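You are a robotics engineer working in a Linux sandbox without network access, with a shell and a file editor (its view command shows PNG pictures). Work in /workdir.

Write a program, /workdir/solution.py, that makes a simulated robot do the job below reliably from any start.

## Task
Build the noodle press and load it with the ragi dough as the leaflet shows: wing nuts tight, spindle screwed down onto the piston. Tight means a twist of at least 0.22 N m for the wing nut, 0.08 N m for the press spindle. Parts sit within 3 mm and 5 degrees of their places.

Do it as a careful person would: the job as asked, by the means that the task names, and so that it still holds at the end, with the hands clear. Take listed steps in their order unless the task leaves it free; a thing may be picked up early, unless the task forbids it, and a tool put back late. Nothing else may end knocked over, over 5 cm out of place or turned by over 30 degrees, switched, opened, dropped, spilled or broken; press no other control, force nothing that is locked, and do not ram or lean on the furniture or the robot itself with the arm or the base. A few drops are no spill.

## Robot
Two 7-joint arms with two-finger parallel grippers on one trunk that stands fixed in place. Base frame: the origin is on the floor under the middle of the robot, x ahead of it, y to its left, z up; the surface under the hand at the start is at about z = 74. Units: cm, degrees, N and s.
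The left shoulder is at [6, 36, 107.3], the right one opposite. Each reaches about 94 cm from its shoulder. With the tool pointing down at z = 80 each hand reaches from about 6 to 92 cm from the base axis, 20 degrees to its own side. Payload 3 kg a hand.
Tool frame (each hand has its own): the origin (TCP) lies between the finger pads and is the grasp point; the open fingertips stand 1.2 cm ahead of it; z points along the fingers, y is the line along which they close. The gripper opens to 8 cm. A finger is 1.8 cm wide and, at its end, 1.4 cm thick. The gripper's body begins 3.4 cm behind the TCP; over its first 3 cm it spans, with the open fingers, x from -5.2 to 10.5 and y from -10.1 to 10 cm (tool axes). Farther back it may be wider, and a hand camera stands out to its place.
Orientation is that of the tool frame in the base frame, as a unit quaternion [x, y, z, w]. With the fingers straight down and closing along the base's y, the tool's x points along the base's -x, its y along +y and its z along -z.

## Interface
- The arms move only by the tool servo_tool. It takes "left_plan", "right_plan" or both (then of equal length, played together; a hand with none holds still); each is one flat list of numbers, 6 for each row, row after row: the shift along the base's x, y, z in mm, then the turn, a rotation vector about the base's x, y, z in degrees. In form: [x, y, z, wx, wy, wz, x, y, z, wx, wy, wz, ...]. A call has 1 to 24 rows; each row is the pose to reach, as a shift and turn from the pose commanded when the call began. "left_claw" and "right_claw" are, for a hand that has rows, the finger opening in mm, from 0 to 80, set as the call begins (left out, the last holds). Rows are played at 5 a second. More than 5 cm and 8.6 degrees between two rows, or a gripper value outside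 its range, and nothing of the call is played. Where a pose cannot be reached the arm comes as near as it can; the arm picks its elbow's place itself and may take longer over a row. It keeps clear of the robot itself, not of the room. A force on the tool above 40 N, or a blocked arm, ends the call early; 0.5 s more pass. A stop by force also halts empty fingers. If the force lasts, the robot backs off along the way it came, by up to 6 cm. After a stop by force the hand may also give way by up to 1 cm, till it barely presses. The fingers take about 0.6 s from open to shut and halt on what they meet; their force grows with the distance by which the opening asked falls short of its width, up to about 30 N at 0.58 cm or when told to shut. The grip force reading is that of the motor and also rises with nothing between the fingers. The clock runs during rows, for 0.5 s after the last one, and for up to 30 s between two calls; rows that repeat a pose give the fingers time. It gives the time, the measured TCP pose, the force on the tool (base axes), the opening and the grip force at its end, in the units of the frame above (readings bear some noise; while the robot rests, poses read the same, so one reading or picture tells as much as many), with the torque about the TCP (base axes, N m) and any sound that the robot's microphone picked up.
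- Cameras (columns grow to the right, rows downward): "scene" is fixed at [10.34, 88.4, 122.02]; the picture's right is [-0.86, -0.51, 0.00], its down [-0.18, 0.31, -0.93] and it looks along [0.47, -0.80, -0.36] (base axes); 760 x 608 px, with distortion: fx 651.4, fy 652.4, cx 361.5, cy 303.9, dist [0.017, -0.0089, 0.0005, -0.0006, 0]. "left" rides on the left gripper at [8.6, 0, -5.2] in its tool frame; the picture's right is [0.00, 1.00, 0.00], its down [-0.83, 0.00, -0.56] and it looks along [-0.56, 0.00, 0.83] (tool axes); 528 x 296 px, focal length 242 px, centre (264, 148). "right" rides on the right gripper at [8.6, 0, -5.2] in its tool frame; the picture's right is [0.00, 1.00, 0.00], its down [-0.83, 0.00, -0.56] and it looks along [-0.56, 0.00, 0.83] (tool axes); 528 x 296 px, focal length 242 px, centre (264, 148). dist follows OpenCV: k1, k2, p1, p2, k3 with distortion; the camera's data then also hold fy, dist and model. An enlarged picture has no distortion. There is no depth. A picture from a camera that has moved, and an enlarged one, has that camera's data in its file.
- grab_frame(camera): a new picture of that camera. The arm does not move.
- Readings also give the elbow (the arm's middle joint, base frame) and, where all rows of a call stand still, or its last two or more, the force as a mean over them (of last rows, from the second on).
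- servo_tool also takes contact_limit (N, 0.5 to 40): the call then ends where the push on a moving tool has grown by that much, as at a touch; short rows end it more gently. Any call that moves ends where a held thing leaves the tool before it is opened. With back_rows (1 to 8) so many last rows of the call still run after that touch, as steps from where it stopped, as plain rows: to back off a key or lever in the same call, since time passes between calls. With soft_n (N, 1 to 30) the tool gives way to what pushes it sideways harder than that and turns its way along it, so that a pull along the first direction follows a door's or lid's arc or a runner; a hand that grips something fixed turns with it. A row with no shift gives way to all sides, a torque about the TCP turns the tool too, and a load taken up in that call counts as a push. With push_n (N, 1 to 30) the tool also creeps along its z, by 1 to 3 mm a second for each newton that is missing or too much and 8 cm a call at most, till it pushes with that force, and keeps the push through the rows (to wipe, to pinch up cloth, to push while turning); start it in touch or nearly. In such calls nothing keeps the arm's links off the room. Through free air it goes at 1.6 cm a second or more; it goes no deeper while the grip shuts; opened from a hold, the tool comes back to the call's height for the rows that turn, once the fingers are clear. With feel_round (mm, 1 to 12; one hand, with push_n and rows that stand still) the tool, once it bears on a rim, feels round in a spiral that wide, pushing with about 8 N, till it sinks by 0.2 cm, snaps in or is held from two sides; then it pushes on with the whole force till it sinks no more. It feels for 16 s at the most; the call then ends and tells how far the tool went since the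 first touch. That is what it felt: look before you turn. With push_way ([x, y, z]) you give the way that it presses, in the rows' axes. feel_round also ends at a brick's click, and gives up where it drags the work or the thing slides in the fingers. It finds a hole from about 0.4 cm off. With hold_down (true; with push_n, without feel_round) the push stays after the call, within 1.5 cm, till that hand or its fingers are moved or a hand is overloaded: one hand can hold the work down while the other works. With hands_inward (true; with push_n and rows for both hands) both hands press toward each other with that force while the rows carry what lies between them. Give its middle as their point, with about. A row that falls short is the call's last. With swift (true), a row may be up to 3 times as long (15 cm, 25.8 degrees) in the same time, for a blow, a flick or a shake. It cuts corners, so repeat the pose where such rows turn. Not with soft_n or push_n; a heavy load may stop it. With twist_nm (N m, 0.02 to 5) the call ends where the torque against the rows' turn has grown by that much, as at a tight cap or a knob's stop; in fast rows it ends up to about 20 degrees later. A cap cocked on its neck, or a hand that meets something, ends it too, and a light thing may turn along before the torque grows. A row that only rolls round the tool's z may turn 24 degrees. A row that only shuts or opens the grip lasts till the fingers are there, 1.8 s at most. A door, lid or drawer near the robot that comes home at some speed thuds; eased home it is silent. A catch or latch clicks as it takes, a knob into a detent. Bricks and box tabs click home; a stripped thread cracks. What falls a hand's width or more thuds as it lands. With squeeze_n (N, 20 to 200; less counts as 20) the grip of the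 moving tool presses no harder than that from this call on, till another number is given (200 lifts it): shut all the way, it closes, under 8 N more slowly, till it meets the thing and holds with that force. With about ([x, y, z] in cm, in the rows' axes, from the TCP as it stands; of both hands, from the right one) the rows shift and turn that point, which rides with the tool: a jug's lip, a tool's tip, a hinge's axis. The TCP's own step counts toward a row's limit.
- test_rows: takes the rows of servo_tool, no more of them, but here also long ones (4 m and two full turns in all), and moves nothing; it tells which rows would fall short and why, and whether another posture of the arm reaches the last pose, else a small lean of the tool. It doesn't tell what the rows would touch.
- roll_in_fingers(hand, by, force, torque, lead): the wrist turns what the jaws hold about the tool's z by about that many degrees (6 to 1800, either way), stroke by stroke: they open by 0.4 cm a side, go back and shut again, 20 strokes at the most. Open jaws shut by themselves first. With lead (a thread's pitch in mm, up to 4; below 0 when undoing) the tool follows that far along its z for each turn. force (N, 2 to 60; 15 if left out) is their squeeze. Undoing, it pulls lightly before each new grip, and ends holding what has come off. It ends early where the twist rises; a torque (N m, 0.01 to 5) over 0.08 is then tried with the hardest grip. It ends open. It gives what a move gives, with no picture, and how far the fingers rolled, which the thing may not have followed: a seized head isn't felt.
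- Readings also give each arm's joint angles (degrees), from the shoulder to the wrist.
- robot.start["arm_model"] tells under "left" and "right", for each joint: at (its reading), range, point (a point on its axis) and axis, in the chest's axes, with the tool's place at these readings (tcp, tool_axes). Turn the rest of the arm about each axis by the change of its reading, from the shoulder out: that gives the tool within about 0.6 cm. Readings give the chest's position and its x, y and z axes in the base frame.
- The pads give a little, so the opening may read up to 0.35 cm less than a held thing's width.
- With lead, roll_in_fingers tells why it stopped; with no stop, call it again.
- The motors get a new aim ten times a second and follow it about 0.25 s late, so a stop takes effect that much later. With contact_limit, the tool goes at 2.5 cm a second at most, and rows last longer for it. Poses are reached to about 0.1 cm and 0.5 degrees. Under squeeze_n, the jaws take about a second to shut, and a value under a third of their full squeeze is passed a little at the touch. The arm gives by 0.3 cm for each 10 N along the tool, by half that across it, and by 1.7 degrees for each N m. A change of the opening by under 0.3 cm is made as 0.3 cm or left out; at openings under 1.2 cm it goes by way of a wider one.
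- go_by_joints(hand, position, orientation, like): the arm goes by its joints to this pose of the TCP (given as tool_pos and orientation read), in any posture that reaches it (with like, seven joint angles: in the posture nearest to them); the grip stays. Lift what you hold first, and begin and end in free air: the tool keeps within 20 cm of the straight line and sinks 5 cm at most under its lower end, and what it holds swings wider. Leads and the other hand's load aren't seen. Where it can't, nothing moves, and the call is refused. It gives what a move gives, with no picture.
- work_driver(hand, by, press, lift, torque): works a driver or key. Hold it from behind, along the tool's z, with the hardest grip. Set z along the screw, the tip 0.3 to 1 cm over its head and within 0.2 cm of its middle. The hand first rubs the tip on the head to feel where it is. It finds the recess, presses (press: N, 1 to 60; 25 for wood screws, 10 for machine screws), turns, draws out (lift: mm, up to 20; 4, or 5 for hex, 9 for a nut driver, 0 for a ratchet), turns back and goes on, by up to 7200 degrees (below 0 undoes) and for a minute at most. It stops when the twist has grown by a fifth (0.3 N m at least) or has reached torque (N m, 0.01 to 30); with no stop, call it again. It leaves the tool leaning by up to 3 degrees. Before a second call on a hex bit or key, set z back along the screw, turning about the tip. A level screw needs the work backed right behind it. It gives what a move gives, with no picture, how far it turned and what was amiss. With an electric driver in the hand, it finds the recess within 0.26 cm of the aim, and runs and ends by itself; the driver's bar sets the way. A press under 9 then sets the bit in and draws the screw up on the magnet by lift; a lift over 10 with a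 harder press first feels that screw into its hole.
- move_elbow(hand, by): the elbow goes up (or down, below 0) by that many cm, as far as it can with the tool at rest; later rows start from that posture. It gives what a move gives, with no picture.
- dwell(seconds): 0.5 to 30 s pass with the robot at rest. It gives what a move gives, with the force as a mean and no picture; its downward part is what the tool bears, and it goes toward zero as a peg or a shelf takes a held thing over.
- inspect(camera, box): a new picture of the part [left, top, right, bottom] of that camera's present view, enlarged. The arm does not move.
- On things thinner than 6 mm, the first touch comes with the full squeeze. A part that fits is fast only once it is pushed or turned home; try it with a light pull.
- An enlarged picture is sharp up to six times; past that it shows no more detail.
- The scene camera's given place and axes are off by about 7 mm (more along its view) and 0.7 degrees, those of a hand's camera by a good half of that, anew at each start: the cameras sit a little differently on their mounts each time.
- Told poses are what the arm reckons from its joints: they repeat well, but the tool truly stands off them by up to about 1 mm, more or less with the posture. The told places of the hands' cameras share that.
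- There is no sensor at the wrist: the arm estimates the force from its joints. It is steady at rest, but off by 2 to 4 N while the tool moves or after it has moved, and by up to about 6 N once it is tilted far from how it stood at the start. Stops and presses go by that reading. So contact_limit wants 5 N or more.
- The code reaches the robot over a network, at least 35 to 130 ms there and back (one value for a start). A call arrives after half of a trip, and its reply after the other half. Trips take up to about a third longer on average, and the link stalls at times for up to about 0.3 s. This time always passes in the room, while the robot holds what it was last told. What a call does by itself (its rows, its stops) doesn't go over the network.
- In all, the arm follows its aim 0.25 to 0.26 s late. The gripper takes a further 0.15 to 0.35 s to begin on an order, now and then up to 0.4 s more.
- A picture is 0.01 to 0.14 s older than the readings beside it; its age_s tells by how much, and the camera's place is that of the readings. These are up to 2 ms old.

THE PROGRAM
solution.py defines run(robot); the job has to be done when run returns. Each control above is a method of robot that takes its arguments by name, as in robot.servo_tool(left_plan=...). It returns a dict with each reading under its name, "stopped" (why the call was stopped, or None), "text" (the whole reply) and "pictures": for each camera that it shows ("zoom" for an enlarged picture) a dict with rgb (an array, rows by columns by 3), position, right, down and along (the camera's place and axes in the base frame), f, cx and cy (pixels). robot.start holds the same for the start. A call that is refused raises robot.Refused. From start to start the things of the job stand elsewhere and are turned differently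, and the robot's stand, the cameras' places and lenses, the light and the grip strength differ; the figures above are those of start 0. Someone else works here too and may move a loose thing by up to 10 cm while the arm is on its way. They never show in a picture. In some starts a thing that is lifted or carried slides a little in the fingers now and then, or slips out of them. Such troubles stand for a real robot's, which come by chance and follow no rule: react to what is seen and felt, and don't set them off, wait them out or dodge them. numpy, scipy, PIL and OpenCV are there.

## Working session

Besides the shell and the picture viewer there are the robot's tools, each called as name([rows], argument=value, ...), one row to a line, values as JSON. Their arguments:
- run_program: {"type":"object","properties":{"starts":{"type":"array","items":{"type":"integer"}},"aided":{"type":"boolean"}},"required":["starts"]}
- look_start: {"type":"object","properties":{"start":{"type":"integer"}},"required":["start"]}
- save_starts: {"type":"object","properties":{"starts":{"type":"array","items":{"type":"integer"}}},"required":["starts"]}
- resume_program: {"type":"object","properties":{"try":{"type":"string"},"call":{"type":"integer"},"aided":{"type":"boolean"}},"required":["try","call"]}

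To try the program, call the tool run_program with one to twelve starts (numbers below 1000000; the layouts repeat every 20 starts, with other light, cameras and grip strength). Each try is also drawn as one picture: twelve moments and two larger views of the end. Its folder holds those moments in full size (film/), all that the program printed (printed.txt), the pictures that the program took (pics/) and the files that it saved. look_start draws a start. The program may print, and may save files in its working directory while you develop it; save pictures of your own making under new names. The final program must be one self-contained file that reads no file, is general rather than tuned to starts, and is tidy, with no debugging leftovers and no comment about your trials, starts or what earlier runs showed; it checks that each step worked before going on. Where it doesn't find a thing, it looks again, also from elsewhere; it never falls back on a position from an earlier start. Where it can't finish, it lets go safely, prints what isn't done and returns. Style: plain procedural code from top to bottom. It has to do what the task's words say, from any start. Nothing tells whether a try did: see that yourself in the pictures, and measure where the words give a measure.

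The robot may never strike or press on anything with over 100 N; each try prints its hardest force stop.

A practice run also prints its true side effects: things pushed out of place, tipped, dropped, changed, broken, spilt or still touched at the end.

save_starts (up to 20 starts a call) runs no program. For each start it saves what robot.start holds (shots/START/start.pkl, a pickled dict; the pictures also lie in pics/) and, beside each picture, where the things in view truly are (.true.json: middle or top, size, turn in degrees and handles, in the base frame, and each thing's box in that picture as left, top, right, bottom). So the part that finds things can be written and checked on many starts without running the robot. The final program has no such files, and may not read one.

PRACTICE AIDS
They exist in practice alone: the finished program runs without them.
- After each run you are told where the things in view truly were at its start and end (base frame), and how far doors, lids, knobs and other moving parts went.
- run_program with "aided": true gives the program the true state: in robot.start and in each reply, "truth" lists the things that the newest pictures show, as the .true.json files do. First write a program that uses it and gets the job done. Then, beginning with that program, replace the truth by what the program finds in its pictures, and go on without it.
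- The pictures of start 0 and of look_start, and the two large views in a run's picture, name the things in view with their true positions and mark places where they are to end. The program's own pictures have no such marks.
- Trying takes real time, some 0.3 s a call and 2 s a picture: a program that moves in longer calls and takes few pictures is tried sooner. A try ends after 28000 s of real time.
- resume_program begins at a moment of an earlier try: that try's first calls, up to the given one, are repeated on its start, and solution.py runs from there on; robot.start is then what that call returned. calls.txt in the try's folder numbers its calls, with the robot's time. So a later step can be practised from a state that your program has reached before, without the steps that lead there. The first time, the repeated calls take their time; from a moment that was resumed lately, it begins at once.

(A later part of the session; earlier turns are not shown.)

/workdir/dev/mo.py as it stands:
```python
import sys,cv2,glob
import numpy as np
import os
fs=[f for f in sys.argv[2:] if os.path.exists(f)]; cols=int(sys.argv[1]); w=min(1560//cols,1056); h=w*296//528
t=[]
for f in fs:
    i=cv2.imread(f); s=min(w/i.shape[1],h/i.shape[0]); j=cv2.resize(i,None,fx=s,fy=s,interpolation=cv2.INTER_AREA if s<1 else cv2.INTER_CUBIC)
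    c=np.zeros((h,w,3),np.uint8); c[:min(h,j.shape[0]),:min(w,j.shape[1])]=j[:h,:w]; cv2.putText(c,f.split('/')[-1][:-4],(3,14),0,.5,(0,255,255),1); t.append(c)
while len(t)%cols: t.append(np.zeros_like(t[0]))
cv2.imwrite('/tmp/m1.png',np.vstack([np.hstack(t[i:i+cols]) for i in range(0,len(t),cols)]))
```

```bash
cd /workdir && cat src/e_move.py; cat dev/x26.py; cat build.sh final.sh; sed -n 1,60p dev/t14.py
```

```text
# ---------------------------------------------------------------- moving and looking

SHOULDERS = {"left": np.array([6, 36, 107.3]), "right": np.array([6, -36, 107.3])}
SIDE = {"left": 1, "right": -1}
CAMERA = shift(8.6, 0, -5.2) @ turn(y=-34.26) @ turn(z=90)
TRAVEL = 22.0
HIGH = 35.0


def command(name, **arguments):
    reply = getattr(state["robot"], name)(**arguments)
    state["reading"] = {**state["reading"], **reply}
    return reply


def tool(hand):
    pose = shift(*state["reading"][hand + "_tool_pos"])
    pose[:3, :3] = Rotation.from_quat(state["reading"][hand + "_orientation"]).as_matrix()
    return pose


def gap(hand):
    return state["reading"][hand + "_finger_gap"]


def tips(hand):
    return np.vstack([solid["corners"] for solid in fingers(gap(hand))])


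def differs(a, b, length, angle):
    return np.linalg.norm(a[:3, 3] - b[:3, 3]) > length or np.linalg.norm(rotation_vector(inverse(a) @ b)) > angle


def aim(hand):
    """The pose from which rows count: the one last sent, unless the tool is farther from it than its load explains."""
    sent, load = state["aim"].get(hand), np.linalg.norm(state["reading"][hand + "_ft_force"])
    if sent is not None and differs(sent, tool(hand), 0.5, 2.5): trace('OFFAIM',hand,desc(inverse(sent)@tool(hand)),load) #D
    return tool(hand) if sent is None or differs(sent, tool(hand), 0.5 + 0.03 * load, 2.5 + 0.1 * load) else sent


def nearest_on(poses, pose):
    """The pose on the way through some poses that comes nearest to a given one."""
    way = [shift(*(b - a)[:3, 3] * t) @ a @ turn(*rotation_vector(inverse(a) @ b) * t)
           for a, b in zip(poses, poses[1:]) for t in np.linspace(0, 1, 21)]
    return min(way, key=lambda other: np.linalg.norm((other - pose)[:3] * [10, 10, 10, 1]))


def plan_of(hand, poses):
    """Poses as rows for the robot. A turn of over half a circle goes on the same way round."""
    start, rows = aim(hand), [np.zeros(6)]
    for pose in poses:
        short = rotation_vector(pose @ inverse(start))
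        angles = min(short, short - 360 * unit(short), key=lambda vector: np.linalg.norm(vector - rows[-1][3:]))
        rows.append(np.r_[10 * (pose[:3, 3] - start[:3, 3]), angles])
    return {hand + "_plan": [round(float(value), 3) for value in np.ravel(rows[1:])]}


def play(hand, poses, opening=None, **options):
    """Sends a hand through poses in one call. Gives why it was stopped, or None."""
    start = aim(hand)
    if opening is not None:
        options[hand + "_claw"] = float(np.clip(10 * opening, 0, 80))
    stopped = command("servo_tool", **plan_of(hand, poses), **options).get("stopped")
    state["aim"][hand] = nearest_on([start, *poses], tool(hand)) if stopped else poses[-1]
    if stopped and "row's line" not in stopped:
        state["aim"][hand] = None
    return stopped


def wrist_turn(hand, pose):
    """How far the last joint stands from the middle of its range, roughly, with the tool at this pose."""
    return wrap(heading(pose[:3, 1]) - 90 - heading(pose[:3, 3] - SHOULDERS[hand]) + 45 * SIDE[hand])


def path(hand, start, end, step=4.0, angle=7.5, least=1):
    """Poses along a straight line, turning the way round that the wrist allows."""
    sweep = heading(end[:3, 3] - SHOULDERS[hand]) - heading(start[:3, 3] - SHOULDERS[hand])
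    yaw = wrist_turn(hand, end) - wrist_turn(hand, start) + sweep
    rest = rotation_vector(inverse(start) @ turn(z=-yaw) @ end)
    offset = end[:3, 3] - start[:3, 3]
    count = int(np.ceil(max(least, np.linalg.norm(offset) / step, np.hypot(yaw, np.linalg.norm(rest)) / angle)))
    spin = shift(*-start[:3, 3]) @ start
    return [shift(*(start[:3, 3] + offset * t)) @ turn(z=yaw * t) @ spin @ turn(*(rest * t))
            for t in np.arange(1, count + 1) / count]


def path_through(hand, targets, step, angle=7.5):
    poses = [aim(hand)]
    for target in targets:
        poses += path(hand, poses[-1], target, step, angle)
    return poses[1:]


def move(hand, *targets, step=4.0, opening=None, **options):
    """Moves a hand along straight lines through the targets. Gives why it was stopped, or None."""
    poses = path_through(hand, [*targets, targets[-1]], step)
    for begin in range(0, len(poses), 22):
        rows = poses[begin:begin + 22]
        if differs(aim(hand), rows[0], 4.8, 8.4):
            rows[:1] = path(hand, aim(hand), rows[0], step=4.5, angle=8.2)
        stopped = play(hand, rows, opening, **options) if len(rows) <= 24 else "out of reach"
        if stopped:
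            return stopped
    return "out of reach" if differs(tool(hand), targets[-1], 0.8, 4) else None


def raised(pose, height):
    """The pose, moved straight up to at least this height over the table."""
    return shift(z=max(0.0, state["table"] + height - pose[2, 3])) @ pose


def clear_height(pose, points, margin, floor):
    """The height over the table at which the tool has these points of its own clear above all that is near them."""
    cloud, points = state["cloud"], apply(pose, points)
    middle = (points.min(0) + points.max(0))[:2] / 2
    near = np.linalg.norm(cloud[:, :2] - middle, axis=1) < np.linalg.norm(points[:, :2] - middle, axis=1).max() + margin
    return (cloud[near, 2] - state["table"] + 1.7).max(initial=floor) + pose[2, 3] - points[:, 2].min()


def outside(places):
    """How far level places lie outside the part of the table on which things were seen."""
    return (places @ state["room"][:, :2].T + state["room"][:, 2]).max(-1)


def way_round(hand, start, end, radius):
    """Level places from one pose to another that keep a load of this radius over bare table where they can."""
    ends = np.array([start[:2, 3], end[:2, 3]])
    low, high = ends.min(0) - 26, ends.max(0) + 26
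    grid = np.stack(np.meshgrid(*(np.arange(a, b + 2, 2.0) for a, b in zip(low, high)), indexing="ij"), -1)
    reach = np.linalg.norm(grid - SHOULDERS[hand][:2], axis=2)
    toll = (np.clip(radius + 3 - cKDTree(state["cloud"][:, :2]).query(grid)[0], 0, 4)
            + 3 * np.clip(radius + 12 - np.linalg.norm(grid - the("base")["pose"][:2, 3], axis=2), 0, None)
            + np.maximum(0, outside(grid) + 4) ** 2 / 2
            + 20 * np.maximum(0, np.maximum(29 - reach, reach - 73)))
    cell, goal = (tuple(np.round((point - low) / 2).astype(int)) for point in ends)
    steps = 2 * np.hypot(*np.mgrid[-1:2, -1:2])
    total = np.full(toll.shape, np.inf)
    total[goal] = 0
    for _ in range(2 * sum(toll.shape)):
        total = np.minimum(total, grey_erosion(total, structure=-steps, mode="constant", cval=np.inf) + toll)
    total, places = np.pad(total, 1, constant_values=np.inf), [ends[0]]
    while cell != goal:
        around = total[cell[0]:cell[0] + 3, cell[1]:cell[1] + 3] + np.where(steps, steps, np.inf)
        cell = tuple(np.add(cell, np.unravel_index(around.argmin(), (3, 3))) - 1)
        places.append(grid[cell])
    return uniform_filter1d(np.array([*places, ends[1]]), 3, axis=0, mode="nearest")


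def swing(hand, target):
    """Goes by the joints to high over a target. This puts the elbow on top and unwinds the shoulder."""
    move(hand, raised(aim(hand), HIGH))
    offset = (target[:3, 3] - SHOULDERS[hand])[:2]
    reach = float(np.clip(np.linalg.norm(offset), 32, 66))
    place = (*SHOULDERS[hand][:2] + reach * unit(offset), state["table"] + HIGH + 2)
    pose = pointing_down(place, heading(target[:3, 1]) - 90)
    posture = [-SIDE[hand] * heading(offset), 1.9 * (reach - 55), 0, 120, 0, 65, SIDE[hand] * wrist_turn(hand, pose) - 45]
    try:
        command("go_by_joints", hand=hand, position=pose[:3, 3].tolist(), like=posture,
                orientation=Rotation.from_matrix(pose[:3, :3]).as_quat().tolist())
        state["aim"][hand] = None
    except state["robot"].Refused:
        trace('REFUSED swing',hand,desc(aim(hand)),desc(pose),__import__('sys').exc_info()[1]) #D
        move(hand, pose)


def park(hand):
    pose = pointing_down((28, 60 * SIDE[hand], state["table"] + HIGH), 20 * SIDE[hand])
    if differs(tool(hand), pose, 4, 10):
        swing(hand, pose)


def approach(hand, target):
    """Makes this the working hand, with the other one out of its way, and swings it near a far target if it is empty."""
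    if state["working"] != hand:
        park(HANDS[hand == "left"])
        state["working"] = hand
    wound = abs(state["reading"][hand + "_joint angles"][2]) > 25
    if not state["held"] and (wound or distance(tool(hand), target) > 22):
        swing(hand, target)


def low_way(hand, target, load):
    """Tool poses that take a load toward a target round other things, and no higher than it takes to clear them."""
    start, solids = aim(hand), HAND_BODY + fingers(gap(hand))
    places = way_round(hand, start, target, np.linalg.norm(apply(start, load)[:, :2] - start[:2, 3], axis=1).max())
    poses = [start, *path(hand, start, target, least=len(places))]
    along = [np.interp(np.linspace(0, 1, len(poses)), np.linspace(0, 1, len(places)), line) for line in places.T]
    places = np.c_[*along, [state["table"]] * len(poses)]
    poses = [shift(*(place - pose[:3, 3])) @ pose for place, pose in zip(places, poses)]
    heights = [clear_height(pose, np.vstack([tips(hand), load]), 2, 2.6) for pose in poses]
    before, after = (max(0.3, clearance(hand, pose, solids, state["cloud"]) - 0.2) for pose in (start, target))
    for i, pose in enumerate(poses):
        margin = min(1.5, before + 0.15 * i, after + 0.15 * (len(poses) - 1 - i))
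        while heights[i] < TRAVEL and clearance(hand, shift(z=heights[i]) @ pose, solids, state["cloud"]) < margin:
            heights[i] += 1.5
    return [shift(z=height) @ pose for pose, height in zip(poses, maximum_filter1d(heights, 3))]


def high_way(hand, target):
    """Tool poses that take an empty hand straight toward a target, above all that is on the way."""
    poses = [aim(hand), *path(hand, aim(hand), target)]
    height = max(max(clear_height(pose, tips(hand), 2, 9.5), clear_height(pose, HAND_CORNERS, 1 + lean(pose) / 5, 9.5))
                 for pose in poses) if state["things"] else HIGH
    return [raised(pose, height) for pose in poses]


def travel(hand, target, opening=None, load=None):
    """Goes up, across and down to a pose. Gives why it stopped, or None."""
    approach(hand, target)
    state["cloud"] = cloud_of([thing for thing in state["things"] if thing is not state["held"]])
    poses = high_way(hand, target) if load is None else low_way(hand, target, load)
    if load is not None: trace('way',' '.join('%.0f'%(p[2,3]-state['table']) for p in poses)) #D
    stopped = move(hand, *poses, step=4.2 if load is None else 3.0, opening=opening)
    if abs(state["reading"][hand + "_joint angles"][2]) > 45: trace('elbow',state["reading"][hand + "_joint angles"],state["reading"][hand + "_elbow"],arm_joints(hand, aim(hand))[1]) #D
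    return move(hand, target, step=3.0) if stopped in (None, "out of reach") else stopped


def set_fingers(hand, opening):
    """Opens or shuts the fingers, and goes on with it if a stop has halted them."""
    for _ in range(3):
        if not play(hand, [aim(hand)] * 3, opening):
            break


def photograph(hand, point=None, size=None):
    """A picture from a hand's camera: all of its view, or enlarged to this size round a point."""
    if point is None:
        raw = command("grab_frame", camera=hand)["pictures"][hand]
    else:
        lens = state["lens"][hand]
        local = apply(inverse(tool(hand) @ CAMERA @ state["mount"][hand]), point)
        whole = np.array(lens["rgb"].shape[1::-1])
        half = whole / 2 * np.clip(size * lens["f"] / max(local[2], 1) / whole[1], 1 / 6, 1)
        middle = np.clip([lens["cx"], lens["cy"]] + lens["f"] * local[:2] / max(local[2], 1), half, whole - half)
        corners = [int(round(value)) for value in (*(middle - half), *(middle + half))]
        raw = command("inspect", camera=hand, box=corners)["pictures"]["zoom"]
    picture = prepared(raw, hand)
    picture["blockers"] = [({"solids": fingers(gap(hand), 0.15), "middle": np.zeros(3), "radius": 9}, tool(hand))]
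    return picture


def viewpoint(point, away, yaw, slant):
    """The tool pose from which its camera looks at a point from this far away, slanted from the vertical."""
    pose = pointing_down((0, 0, 0), yaw, 34.26 - slant) @ CAMERA
    return shift(*(np.asarray(point) - pose[:3, 3] - away * pose[:3, 2])) @ pose @ inverse(CAMERA)


# ---------------------------------------------------------------- keeping clear

def arm_joints(hand, pose):
    """Where the wrist and the elbow will be, roughly, with the tool at this pose."""
    shoulder, back = SHOULDERS[hand], pose[:3, 3] - 20.7 * pose[:3, 2]
    wrist = back
    for _ in range(2):
        line = wrist - shoulder
        length = np.linalg.norm(line)
        along = (length ** 2 + 32.7 ** 2 - 39.3 ** 2) / (2 * length)
        above = np.sqrt(max(0, 32.7 ** 2 - along ** 2))
        elbow = shoulder + along * unit(line) + above * unit(np.cross(line, np.cross(UP, line)))
        wrist = back + 8.8 * unit(np.cross(pose[:3, 2], np.cross(elbow - back, pose[:3, 2])))
    return wrist, elbow


def spare_reach(hand, pose):
    return 72 - np.linalg.norm(arm_joints(hand, pose)[0] - SHOULDERS[hand])


def wrist_bend(hand, pose):
    """How far the last joint but one bends the tool down from the forearm, roughly, with the tool at this pose."""
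    across = unit(np.cross(UP, pose[:3, 3] - SHOULDERS[hand]))
    line = pose[:3, 3] - 20.7 * pose[:3, 2] + 8.8 * np.cross(across, pose[:3, 2]) - SHOULDERS[hand]
    length = np.linalg.norm(line)
    forearm = np.arccos(min(1.0, (length ** 2 + 39.3 ** 2 - 32.7 ** 2) / (2 * length * 39.3)))
    return np.degrees(np.arctan2(np.cross(line, pose[:3, 2]) @ across, line @ pose[:3, 2]) - forearm) - 12


def reachable(hand, pose, margin=2.0):
    if any(hand == other and not differs(pose, far, 3, 25) for other, far in state["beyond"]):
        return False
    return margin < spare_reach(hand, pose) < 51 and abs(wrist_turn(hand, pose)) < 140 and wrist_bend(hand, pose) > -24


def confirmed(hand, *poses):
    """Asks the robot whether a hand gets to these poses in turn, from above. One that it doesn't is remembered."""
    approach(hand, poses[0])
    targets = [raised(aim(hand), 12)]
    for pose in poses:
        targets += [raised(pose, 12), pose, raised(pose, 12)]
        if "fall short" in command("test_rows", **plan_of(hand, path_through(hand, targets, 200, 90)))["text"]:
            state["beyond"].append((hand, pose))
            return False
    return True


def gap_to_line(points, a, b):
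    part = np.clip((points - a) @ (b - a) / ((b - a) @ (b - a) + 1e-9), 0, 1)
    return np.linalg.norm(points - a - part[:, None] * (b - a), axis=1)


def cloud_of(things):
    return np.vstack([np.zeros((0, 3)), *(apply(thing["pose"], CLOUDS[thing["kind"]]) for thing in things)])


def clearance(hand, pose, solids, cloud):
    """The least distance, up to 2 cm, of a hand and forearm from the table and from a cloud of points.

    It counts the way straight down to the pose as well. The fingers may come close to the table.
    """
    least = min(2.0, *(apply(pose, solid["corners"])[:, 2].min() - state["table"] + 0.3 for solid in HAND_BODY))
    wrist, elbow = arm_joints(hand, pose)
    bulge = wrist - 8.5 * SIDE[hand] * unit(np.cross(pose[:3, 2], elbow - wrist))
    least = min(least, min(wrist[2], bulge[2]) - 7 - state["table"])
    if least < 0.15:
        return float(least)
    high = cloud[cloud[:, 2] > min(wrist[2], bulge[2]) - 12]
    head = pose[:3, 3] - 24 * pose[:3, 2]
    for ends in ((wrist, bulge), (wrist, head), (wrist, elbow), (bulge, elbow)) if len(high) else ():
        least = min(least, gap_to_line(high, *ends).min() - 5.5 - lean(pose) / 15)
    near = cloud[np.linalg.norm(cloud[:, :2] - (pose[:3, 3] - 8 * pose[:3, 2])[:2], axis=1) < 14 + 0.2 * lean(pose)]
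    for rise in (0, 1.5, 3, 5, 8):
        local = apply(inverse(shift(z=rise) @ pose), near[near[:, 2] > pose[2, 3] + rise - 4])
        for solid in solids:
            inside = ((local > solid["corners"].min(0) - least) & (local < solid["corners"].max(0) + least)).all(1)
            if inside.any():
                least = min(least, gap_to(solid, local[inside]).min())
        if least < 0:
            break
    return float(least)


def run(robot):
    import glob
    best=None
    for d in glob.glob('/workdir/runs/064_start*/s15.pkl'):
        st=pickle.load(open(d,'rb'))
        e=sum(np.linalg.norm(np.array(st['reading'][h+'_tool_pos'])-robot.start[h+'_tool_pos']) for h in HANDS)
        if best is None or e<best[0]: best=(e,d)
    restore(robot,best[1]); state['reading']={**state['reading'],**robot.start}
    trace('RESULT',best,install(*STEPS[16]))
    withdraw()
#!/bin/bash
cd /workdir; cat src/*.py dev/dbg.py $1 > solution.py; python -c "compile(open('solution.py').read(),'s','exec')"
#!/bin/bash
cd /workdir; cat src/*.py | grep -v '#D$' > solution.py; python -c "compile(open('solution.py').read(),'s','exec')"; python dev/names.py solution.py
exec(open('dev/lib.py').read())
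import copy
quiet=[]
def trace(*a): quiet.append(' '.join(map(str,a)))
def load(p):
    state.update(pickle.load(open(p,'rb')))
    if isinstance(state['room'],tuple):
        k=pickle.load(open(p.rsplit('/',1)[0]+'/known.pkl','rb'))
        state['room']=ConvexHull([t['pose'][:2,3] for t in k['things']]).equations
    state['beyond']=[]
def chain_of(kind,seat,only=None):
    for n in range(4):
        best=next((it for it in possible_moves(kind,seat) if it[1]),None)
        if best is None: return None
        th,(hand,start,end,width),direct=best
        if direct: return n
        grip=inverse(start)@th['pose']; pose=end@grip
        pose=stood(pose) if lean(pose)<45 else pose
        th['pose']=rested(kind,pose,middle_of(kind,pose)[:2])
    return None
if __name__=='__main__':
    rng=np.random.default_rng(int(sys.argv[1]))
    load('runs/031_start1/s14.pkl'); t=time.time(); print(chain_of('wing nut',the('base')['pose']@STEPS[15][1]),time.time()-t,quiet); 
    for trial in range(int(sys.argv[2])):
        quiet.clear()
        run_=rng.choice(['031_start2','031_start1','031_start2','028_start7'])
        i=int(rng.choice([3,5,7,8,11,11,15,15,16]))
        if i==16: run_='031_start2'
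        load(f'runs/{run_}/s{i-1:02d}.pkl'); kind,place=STEPS[i]
        th=[t for t in state['things'] if t['kind']==kind and 'place' not in t][0]
        base=the('base')['pose']
        while True:
            p=base[:2,3]+rng.uniform(-25,25,2)
            pose=shift(*p,74)@turn(z=rng.uniform(0,360))@RESTS[kind][0 if kind=='wing nut' else -1][0]
            if outside(p)<3 and cKDTree(cloud_of(others_than(th))).query(apply(pose,CLOUDS[kind]))[0].min()>0.25 and np.linalg.norm(p-base[:2,3])>9: break
        th['pose']=pose; t=time.time()
        n=chain_of(kind,base@place)
        print(run_[-6:],kind,p.round(0),'r %.1f'%np.linalg.norm(p-base[:2,3]),'near %.1f'%cKDTree(cloud_of(others_than(th))).query(apply(pose,CLOUDS[kind]))[0].min(),'->',n,'%.1fs'%(time.time()-t),'|'.join(q.split('[')[0][6+len(kind):] for q in quiet))
```

```bash
cd /workdir && cp /tmp/src_066/h_steps.py src/h_steps.py && cat dev/dbg.py dev/util.py dev/lib.py dev/sub.py; grep -n "held\|touch\|pull\|=====" runs/075_start184/trace.txt | sed -n '/===== 13/,$p' | head -60
```

```text
import pickle,time,sys,os
np.set_printoptions(precision=2,suppress=True,linewidth=200)
_log=[]
def trace(*a):
    with open('trace.txt','a') as f: print('[%d %.0f]'%(state.get('calls',0),state['reading']['clock']),*a,file=f)
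def desc(p): return '%6.2f %6.2f %6.2f rv %s'%(*p[:3,3],np.round(rotation_vector(p),2))
_command=command
def command(name,**k):
    r=_command(name,**k); state['calls']=state.get('calls',0)+1
    if r.get('stopped'): trace('STOP',r['stopped'][:100])
    e=extra(r)
    if name not in('inspect','grab_frame') and e and 'every row is' not in e: trace('   >',name,e[:200])
    return r
def extra(r):
    return ' | '.join(l for l in r['text'].split('\n') if l and not l.startswith(('stopped in','left_','right_','left j','right j','chest','clock','truth','stops so far')))
def show(h,tag=''):
    r=state['reading']; p=tool(h)
    trace(tag,'p',p[:3,3],'rv',rotation_vector(p@np.diag([-1.,1,-1,1])),'F',r[h+'_ft_force'],'Tz',r[h+'_wrist_torque'][2],'gap',r[h+'_finger_gap'],r[h+'_finger_force'])
def save(name):
    pickle.dump({k:v for k,v in state.items() if k not in('robot','lens')},open(name+'.pkl','wb')); trace('saved',name,'at call',state['calls'])
def restore(robot,path):
    state.update(pickle.load(open(path,'rb'))); state['robot']=robot
    state['lens']={h:dict(rgb=np.zeros((296,528,3)),f=241.9,cx=264,cy=148) for h in HANDS}
    if os.path.exists(os.path.dirname(path)+'/pics/000_left.json'):
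        import json
        for h in HANDS: state['lens'][h]['f']=json.load(open(os.path.dirname(path)+f'/pics/000_{h}.json'))['f']
def overlay(pic,items,name,blockers=()):
    im=cv2.resize(pic['rgb'][:,:,::-1],None,fx=2,fy=2,interpolation=cv2.INTER_CUBIC).copy()
    for form,pose in items:
        P,_,_,_,good=edge_equations(pic,form,pose,0.05,[b for b in [*items,*blockers] if b[1] is not pose])
        for u,g in zip(project(pic,P)[0],good):
            cv2.circle(im,(int((u[0]*2-.5)*16),int((u[1]*2-.5)*16)),14,(0,255,0) if g else (0,0,255),-1,cv2.LINE_AA,4)
    cv2.imwrite('o%04d_%s.jpg'%(state['calls'],name.replace(' ','_')),im)
NAMES={'press base':'base','steel noodle dish':'dish','barrel cradle':'cradle','head plate':'head plate','press barrel':'barrel','noodle die':'die','ragi dough':'dough','brass piston':'piston','black press leg':'leg','steel press sleeve':'sleeve','wing nut':'wing nut','press spindle':'spindle'}
_command2=command
def command(name,**k):
    r=_command2(name,**k)
    if r.get('truth'): state['truth']=r['truth']
    return r
def true_error(kind,pose,frame):
    if 'truth' not in state: return ''
    mid=apply(pose,SHAPES[kind]['middle'])
    ts=[t for t in state['truth'] if NAMES.get(t.get('name'))==kind]
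    if not ts: return 'no truth'
    t=min(ts,key=lambda t:np.linalg.norm(t['centre']-mid))
    return 'TRUE err %s in tool %s tilt %s/%.1f'%((t['centre']-mid)@frame[:3,:3],apply(inverse(frame),t['centre']),t.get('tilt'),lean(pose))

_look_for=look_for
def look_for(thing):
    near=thing['pose'][:3,3].copy()
    r=_look_for(thing)
    trace('LOOKED',thing['kind'],r,'near',near,'est',apply(thing['pose'],SHAPES[thing['kind']]['middle']),'%.0f'%lean(thing['pose']),[(t['centre'],t.get('tilt')) for t in state.get('truth',[]) if NAMES.get(t.get('name'))==thing['kind']])
    return r

_command3=command
def command(name,**k):
    r=_command3(name,**k)
    seen=state.setdefault('seen',{})
    for t in r.get('truth') or []:
        key=t.get('id') or t.get('name'); c=np.array(t['centre'])
        old=seen.setdefault(key,[])
        if not any(np.linalg.norm(c-o)<1.0 for o in old):
            held=state.get('held')
            n=COUNTS.get(NAMES.get(t.get('name')),1)
            if len(old)>=n and not (held and held['kind']==NAMES.get(t.get('name'))) and not (state['things'] and np.linalg.norm(c[:2]-the('base')['pose'][:2,3])<8): trace('MOVED',key,c,t.get('tilt'),'was',old[:3])
            old.append(c)
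    return r
import json,cv2,numpy as np,glob
from scipy.spatial.transform import Rotation as Rot
np.set_printoptions(precision=3,suppress=True,linewidth=200)
def load(path):
    path=path.replace('.png','').replace('.json','')
    d=json.load(open(path+'.json'))
    d={k:(np.array(v) if isinstance(v,list) else v) for k,v in d.items()}
    d['rgb']=cv2.imread(path+'.png')[:,:,::-1].copy()
    return d
def proj(pic,P):
    q=(np.asarray(P,float)-pic['position'])@np.array([pic['right'],pic['down'],pic['along']]).T
    return np.stack([pic['cx']+pic['f']*q[...,0]/q[...,2],pic['cy']+pic.get('fy',pic['f'])*q[...,1]/q[...,2]],-1)
def mosaic(ims,cols,out,size=None):
    if size is None: size=(max(i.shape[1] for i in ims),max(i.shape[0] for i in ims))
    t=[]
    for i in ims:
        s=min(size[0]/i.shape[1],size[1]/i.shape[0])
        j=cv2.resize(i,None,fx=s,fy=s,interpolation=cv2.INTER_AREA if s<1 else cv2.INTER_CUBIC) if s!=1 else i
        c=np.zeros((size[1],size[0],3),np.uint8); c[:min(j.shape[0],size[1]),:min(j.shape[1],size[0])]=j[:size[1],:size[0]]; t.append(c)
    while len(t)%cols: t.append(np.zeros_like(t[0]))
    cv2.imwrite(out,np.vstack([np.hstack(t[i:i+cols]) for i in range(0,len(t),cols)]))
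import sys,glob,pickle,json,time
import numpy as np
np.set_printoptions(precision=3,suppress=True,linewidth=200)
for _f in sorted(glob.glob('/workdir/src/*.py')): exec(compile(open(_f).read(),_f,'exec'))
state['mount']={h:np.eye(4) for h in HANDS}; state['table']=74.0; state['things']=[]
def overlay(pic,form,pose,blockers=(),scale=1,im=None,col=None):
    if im is None: im=cv2.resize(pic['rgb'][:,:,::-1],None,fx=scale,fy=scale,interpolation=cv2.INTER_CUBIC).copy()
    P,_,_,_,good=edge_equations(pic,form,pose,0.05,blockers)
    for u,g in zip(project(pic,P)[0],good):
        cv2.circle(im,(int((u[0]*scale-.5)*16),int((u[1]*scale-.5)*16)),10,col or ((0,255,0) if g else (0,0,255)),-1,cv2.LINE_AA,4)
    return im
def mosaic(ims,cols,out='/tmp/m1.png',size=None):
    if size is None: size=(max(i.shape[1] for i in ims),max(i.shape[0] for i in ims))
    t=[]
    for i in ims:
        s=min(size[0]/i.shape[1],size[1]/i.shape[0])
        j=cv2.resize(i,None,fx=s,fy=s,interpolation=cv2.INTER_AREA if s<1 else cv2.INTER_CUBIC) if s!=1 else i
        c=np.zeros((size[1],size[0],3),np.uint8); c[:min(j.shape[0],size[1]),:min(j.shape[1],size[0])]=j[:size[1],:size[0]]; t.append(c)
    while len(t)%cols: t.append(np.zeros_like(t[0]))
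    cv2.imwrite(out,np.vstack([np.hstack(t[i:i+cols]) for i in range(0,len(t),cols)]))
def desc(p): return '%6.2f %6.2f %6.2f rv %s'%(*p[:3,3],np.round(rotation_vector(p),2))
NAMES={'press base':'base','steel noodle dish':'dish','barrel cradle':'cradle','head plate':'head plate','press barrel':'barrel','noodle die':'die','ragi dough':'dough','brass piston':'piston','black press leg':'leg','steel press sleeve':'sleeve','wing nut':'wing nut'}
import cv2
def loadpic(path,hand):
    d=json.load(open(path+'.json')); d['rgb']=cv2.imread(path+'.png')[:,:,::-1].copy(); return prepared(d,hand)
def trace(*a): print(*a)
def raw_of(over):
    import re,os
    d=os.path.dirname(over); n=int(re.findall(r'o(\d+)_',os.path.basename(over))[0])
    a=cv2.resize(cv2.imread(over),(48,27),interpolation=cv2.INTER_AREA).astype(float)
    fs=[f for f in glob.glob(d+'/pics/*_zoom.png') if n-5<=int(re.findall(r'(\d+)_zoom',f)[0])<=n*1.3+40]
    return min(fs,key=lambda f:np.abs(cv2.resize(cv2.imread(f),(48,27),interpolation=cv2.INTER_AREA)-a).mean())[:-4]
def sub(f,a,b,n=1):
    f='/workdir/src/'+f
    s=open(f).read(); assert s.count(a)>=1,(f,a); open(f,'w').write(s.replace(a,b) if n==0 else s.replace(a,b,n))
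def cut(f,a,b,new):
    f='/workdir/src/'+f
    s=open(f).read(); i=s.index(a); j=s.index(b,i+1) if b else len(s); open(f,'w').write(s[:i]+new+s[j:])
273:[562 778] ===== 13 wing nut
278:[574 796] held wing nut   0.00   0.08  -0.08 rv [-0.25 -1.12  0.32] 0.87 gap 4.06 
279:[576 798] held wing nut   0.00  -0.02  -0.05 rv [0.45 0.05 0.67] 0.83 gap 4.06 
281:[580 806] held wing nut   0.00   0.08   0.03 rv [-0.94  0.39 -0.27] 0.86 gap 4.06 
287:[596 829] held wing nut  -0.00  -0.08   0.02 rv [ 0.32  1.31 -0.22] 0.46 gap 1.64 
288:[598 830] held wing nut  -0.00  -0.03  -0.05 rv [-0.09 -0.31 -0.57] 0.38 gap 1.64 
291:[602 839] held wing nut  -0.00  -0.03   0.01 rv [0.71 1.44 0.32] 0.44 gap 1.64 
296:[607 844] touch -0.00 p [54.6  25.22 91.44] rv [ 1.8  -1.44 61.84] F [-0.2, -0.3, -0.4] Tz 0.14 gap 1.64 35.3
299:[611 855] pull 0.38 p [54.53 25.23 91.81] rv [   0.89    3.38 -177.9 ] F [2.2, 0.5, -1.3] Tz -0.05 gap 1.64 34.8
301:[615 864] held wing nut  -0.00   0.02  -0.04 rv [-0.67  0.08  0.1 ] 0.43 gap 1.64 
306:[620 870] touch 0.06 p [54.63 25.19 91.45] rv [ 1.44 -2.17 61.84] F [-0.1, -0.9, -0.6] Tz 0.0 gap 1.64 34.5
309:[624 880] pull 0.36 p [54.61 25.21 91.8 ] rv [   2.49    3.38 -178.12] F [-0.3, 1.0, -0.6] Tz -0.02 gap 1.64 34.9
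311:[628 890] held wing nut  -0.00  -0.04  -0.02 rv [ 0.7  -0.07 -0.17] 0.38 gap 1.64 
316:[633 895] touch 0.07 p [54.53 25.22 91.45] rv [ 1.81 -1.68 61.74] F [-1.4, 0.7, 0.7] Tz -0.03 gap 1.64 34.9
319:[637 906] pull 0.34 p [54.54 25.18 91.79] rv [   1.25    3.92 -178.12] F [-0.1, 0.6, -0.4] Tz 0.07 gap 1.64 35.7
321:[641 915] held wing nut  -0.00   0.01  -0.15 rv [ 0.31 -0.25 -0.07] 0.44 gap 1.64 
326:[646 921] touch 0.23 p [54.62 25.23 91.45] rv [ 2.29 -1.2  62.  ] F [-0.1, 1.8, 0.4] Tz -0.05 gap 1.64 35.2
329:[650 931] pull 0.39 p [54.53 25.18 91.84] rv [   0.53    3.56 -178.02] F [0.1, -1.3, -0.3] Tz -0.01 gap 1.64 35.1
349:[762 1114] held wing nut   0.00   0.13  -0.02 rv [ 0.05 -1.23  0.05] 0.90 gap 4.06 
350:[764 1116] held wing nut   0.00  -0.01  -0.04 rv [-0.11  0.61 -0.2 ] 0.82 gap 4.06 
352:[768 1124] held wing nut   0.00   0.05   0.14 rv [ 0.46 -0.87  0.51] 0.82 gap 4.06 
358:[782 1143] held wing nut   0.00   0.13  -0.05 rv [-0.17  0.06  0.79] 0.91 gap 1.64 
359:[784 1144] held wing nut   0.00  -0.00   0.04 rv [ 0.86  0.08 -0.05] 0.90 gap 1.64 
361:[787 1151] held wing nut   0.00  -0.05   0.23 rv [ 0.08  0.25 -0.72] 0.82 gap 1.61 
365:[792 1156] touch -0.09 p [54.82 25.06 91.65] rv [ 0.36  0.48 62.26] F [0.2, -0.7, 5.2] Tz 0.13 gap 1.61 35.1
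368:[796 1166] pull 0.00 p [54.8  25.06 91.61] rv [  -0.53    0.53 -177.59] F [5.7, -4.7, -12.0] Tz 0.05 gap 1.61 34.6
388:[887 1314] ===== 14 wing nut
393:[901 1336] held wing nut   0.00   0.00   0.04 rv [0.76 0.54 0.32] 0.96 gap 4.06 
394:[903 1338] held wing nut   0.00  -0.00   0.04 rv [ 0.23 -0.58 -0.04] 0.89 gap 4.06 
396:[907 1345] held wing nut  -0.21   0.08   0.17 rv [ 4.31  9.37 -4.21] 0.77 gap 4.06 
402:[925 1374] held wing nut   0.01   0.12   0.02 rv [-0.06 -0.36  0.29] 0.89 gap 1.64 
403:[927 1375] held wing nut   0.00  -0.02   0.03 rv [ 0.6  -0.14 -0.28] 0.89 gap 1.64 
405:[931 1385] held wing nut   0.00  -0.04  -0.03 rv [-0.89  0.12  0.02] 0.91 gap 1.64 
409:[936 1390] touch -0.13 p [44.53 31.06 91.46] rv [-0.61  0.12 68.4 ] F [-1.6, 0.4, 5.5] Tz 0.15 gap 1.64 34.9
412:[940 1400] pull 0.01 p [44.47 31.01 91.39] rv [  -0.     -0.52 -171.51] F [-0.5, -3.3, -11.5] Tz -0.02 gap 1.64 35.3
435:[1043 1563] ===== 15 wing nut
```

```bash
cd /workdir && grep -n "held\|touch\|pull\|=====" runs/075_start191/trace.txt | sed -n '/===== 16/,$p' | head -60; ls runs/075_start191 | tail -40
```

```text
442:[1042 1558] ===== 16 spindle
446:[1054 1574] held spindle   0.00  -0.03  -0.15 rv [ 3.29 -0.94 -0.24] 0.79 gap 1.91 
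447:[1056 1575] held spindle   0.00  -0.03  -0.01 rv [ 0.46 -0.04  0.47] 0.64 gap 1.91 
449:[1060 1583] held spindle   0.00   0.06  -0.01 rv [ 1.47 -0.2   0.15] 0.63 gap 1.91 
454:[1065 1588] touch 0.23 p [62.8  25.04 98.12] rv [ 4.11  4.36 64.75] F [1.1, 0.5, 0.0] Tz 0.07 gap 1.91 27.7
457:[1069 1599] pull 0.37 p [62.78 25.01 98.46] rv [  -8.42    1.58 -174.98] F [0.4, 1.0, -3.5] Tz 0.05 gap 1.91 27.5
459:[1073 1608] held spindle   0.00   0.01   0.11 rv [ 0.57 -0.43 -2.99] 0.60 gap 1.89 
464:[1078 1614] touch 0.26 p [62.81 24.96 98.25] rv [ 4.34  4.94 62.06] F [1.1, 2.0, 0.4] Tz 0.04 gap 1.89 28.3
467:[1082 1624] pull 0.38 p [62.8  25.03 98.64] rv [  -9.26    1.6  -177.92] F [-0.3, 2.4, -1.9] Tz -0.07 gap 1.89 27.7
469:[1086 1634] held spindle   0.00  -0.00  -0.02 rv [ 0.1   2.67 -1.69] 0.63 gap 1.89 
474:[1091 1639] touch 0.27 p [62.88 25.   98.25] rv [ 5.64  3.   59.9 ] F [0.7, 0.5, 1.0] Tz 0.02 gap 1.89 27.8
477:[1095 1650] pull 0.36 p [62.79 25.02 98.59] rv [  -7.55    5.04 -179.66] F [1.5, 0.6, -3.1] Tz -0.03 gap 1.91 28.2
479:[1099 1659] held spindle   0.00   0.02  -0.01 rv [ 0.14 -0.82 -1.49] 0.63 gap 1.91 
484:[1104 1664] touch 0.28 p [62.87 25.01 98.25] rv [ 5.15  3.59 58.57] F [0.7, 0.5, 0.9] Tz 0.06 gap 1.91 27.9
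487:[1108 1675] pull 0.38 p [62.78 25.04 98.61] rv [  8.38  -3.75 178.16] F [-0.4, 0.3, -2.6] Tz -0.02 gap 1.91 28.2
489:[1113 1684] held spindle  -0.00   0.05   0.20 rv [-0.39 -2.21 -0.46] 0.30 gap 1.85 
514:[1130 1718] held spindle   0.00   0.03   0.00 rv [-1.4   1.21 -0.81] 0.33 gap 1.85 
545:[1147 1753] held spindle   0.00  -0.02   0.07 rv [ 0.2   0.16 -2.26] 0.52 gap 1.85 
569:[1165 1789] held spindle  -0.00  -0.02  -0.01 rv [ 0.31 -0.39  0.64] 0.20 gap 1.85 
757:[2332 3434] held spindle  -0.00  -0.02   0.04 rv [ 0.03 -1.1  -0.06] 0.64 gap 1.32 
758:[2334 3435] held spindle  -0.01   0.00   0.16 rv [ -0.12 -11.86  -0.39] 0.63 gap 1.32 
760:[2338 3443] held spindle  -0.00  -0.07  -0.06 rv [ 0.15 -0.92 -0.  ] 0.57 gap 1.3 
777:[2373 3502] held spindle  -0.01   0.00   0.02 rv [ 0.36 -0.36  0.72] 0.86 gap 1.32 
778:[2375 3503] held spindle  -0.02   0.04  -0.03 rv [-0.59  0.03 -0.99] 0.93 gap 1.32 
780:[2378 3509] held spindle  -0.01   0.00   0.15 rv [-0.17 -0.08 -0.01] 0.91 gap 1.32 
792:[2415 3559] held spindle   0.01  -0.06   0.08 rv [ 1.76 -2.35 -0.25] 0.85 gap 1.3 
793:[2417 3560] held spindle   0.00  -0.01   0.06 rv [ 0.08 -0.84  0.05] 0.75 gap 1.3 
795:[2421 3569] held spindle  -0.01  -0.05  -0.04 rv [ 1.92  1.93 -0.4 ] 0.61 gap 1.3 
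804:[2437 3592] held spindle  -0.01  -0.04  -0.06 rv [-0.17  0.53 -0.14] 0.85 gap 1.34 
805:[2439 3594] held spindle  -0.00  -0.03  -0.00 rv [ 0.16 -0.84  0.16] 0.92 gap 1.34 
815:[2442 3598] held spindle   0.02   0.02   0.15 rv [-0.41 -0.66 -0.33] 0.89 gap 1.34 
895:[2460 3614] held spindle   0.02   0.02   0.01 rv [-0.05 -0.45  0.25] 0.95 gap 1.34 
908:[2464 3617] held spindle   0.01  -0.03  -0.04 rv [-0.09  0.02 -0.12] 0.95 gap 1.34 
921:[2468 3620] held spindle   0.00   0.00  -0.01 rv [-0.06 -0.01 -0.03] 0.95 gap 1.34 
925:[2473 3624] held spindle   0.01  -0.02   0.07 rv [0.46 0.71 0.63] 0.90 gap 1.34 
o2375_held_spindle.jpg
o2378_held_spindle.jpg
o2379_block.jpg
o2389_sight_spindle.jpg
o2410_sight_spindle.jpg
o2412_sight_spindle.jpg
o2415_held_spindle.jpg
o2417_held_spindle.jpg
o2421_held_spindle.jpg
o2431_sight_spindle.jpg
o2433_sight_spindle.jpg
o2437_held_spindle.jpg
o2439_held_spindle.jpg
o2442_held_spindle.jpg
o2443_block.jpg
o2460_held_spindle.jpg
o2464_held_spindle.jpg
o2468_held_spindle.jpg
o2473_held_spindle.jpg
o2474_block.jpg
pics
printed.txt
s00.pkl
s01.pkl
s02.pkl
s03.pkl
s04.pkl
s05.pkl
s06.pkl
s07.pkl
s08.pkl
s09.pkl
s10.pkl
s11.pkl
s12.pkl
s13.pkl
s14.pkl
s15.pkl
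solution.py
trace.txt
```

```bash
cd /workdir && ls runs/075_start184/o059[0-9]* runs/075_start184/o060* runs/075_start191/o105* runs/075_start191/o106*; python dev/mo.py 3 runs/075_start184/o0593* runs/075_start184/o0596* runs/075_start184/o0602* runs/075_start191/o1051* runs/075_start191/o1054* runs/075_start191/o1060*; sed -n 283,292p runs/075_start184/trace.txt; sed -n 442,452p runs/075_start191/trace.txt
```

```text
runs/075_start184/o0591_sight_wing_nut.jpg
runs/075_start184/o0593_sight_wing_nut.jpg
runs/075_start184/o0596_held_wing_nut.jpg
runs/075_start184/o0598_held_wing_nut.jpg
runs/075_start184/o0602_held_wing_nut.jpg
runs/075_start184/o0604_press.jpg
runs/075_start191/o1051_sight_spindle.jpg
runs/075_start191/o1054_held_spindle.jpg
runs/075_start191/o1056_held_spindle.jpg
runs/075_start191/o1060_held_spindle.jpg
runs/075_start191/o1062_press.jpg
[582 810] put -0.06 p [38.21 -7.22 75.89] rv [ 4.54 56.42 -9.56] F [0.1, 0.8, -1.4] Tz 0.14 gap 4.06 34.5
[591 822] sight wing nut   0.13   0.03   0.07 rv [ 0.01 -0.02 -1.69] 0.87
[593 825] sight wing nut  -0.06   0.02   0.11 rv [ 0.03 -0.02  0.01] 0.80
[595 829] gripped p [37.94 -7.32 75.48] rv [  -0.13    0.13 -103.65] F [-0.1, -0.4, 0.3] Tz 0.04 gap 1.64 34.7
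[596 829] held wing nut  -0.00  -0.08   0.02 rv [ 0.32  1.31 -0.22] 0.46 gap 1.64 
[598 830] held wing nut  -0.00  -0.03  -0.05 rv [-0.09 -0.31 -0.57] 0.38 gap 1.64 
[598 830] way 4 4 4 4 4 4 4 4 4 4 4 4 4 4 4 15 15 15 18 19 19 19 19 19
[600 838] elbow [68.3, 5.5, -55.1, 137.4, 5.9, 39.2, 70.3] [15.1, 31.3, 138.3] [ 15.65  33.76 138.46]
[602 839] held wing nut  -0.00  -0.03   0.01 rv [0.71 1.44 0.32] 0.44 gap 1.64 
[604 839] press  -0.10   0.08   0.01 rv [ 0.    0.01 -0.1 ] 0.83
[1042 1558] ===== 16 spindle
[1049 1566] sight spindle   0.07   0.06   0.22 rv [0.   0.01 0.68] 0.80
[1051 1570] sight spindle   0.12  -0.01   0.21 rv [0.01 0.01 0.26] 0.84
[1053 1574] gripped p [48.66 54.23 82.46] rv [  0.12   0.12 -53.49] F [0.2, 2.2, 0.9] Tz -0.03 gap 1.91 27.8
[1054 1574] held spindle   0.00  -0.03  -0.15 rv [ 3.29 -0.94 -0.24] 0.79 gap 1.91 
[1056 1575] held spindle   0.00  -0.03  -0.01 rv [ 0.46 -0.04  0.47] 0.64 gap 1.91 
[1056 1575] way 13 13 13 13 13 13 10 10 10 12 27 27 27 27 27 27 27 27
[1060 1583] held spindle   0.00   0.06  -0.01 rv [ 1.47 -0.2   0.15] 0.63 gap 1.91 
[1062 1583] press  -0.03  -0.03  -0.02 rv [-0.    0.   -0.04] 0.80
[1063 1585] err [-0.08  0.11  0.35] [0.04 0.1  0.1 ]
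[1064 1586] STOP stopped in row 6 (left hand): the force on the tool changed by as much as was asked; the commanded p
```

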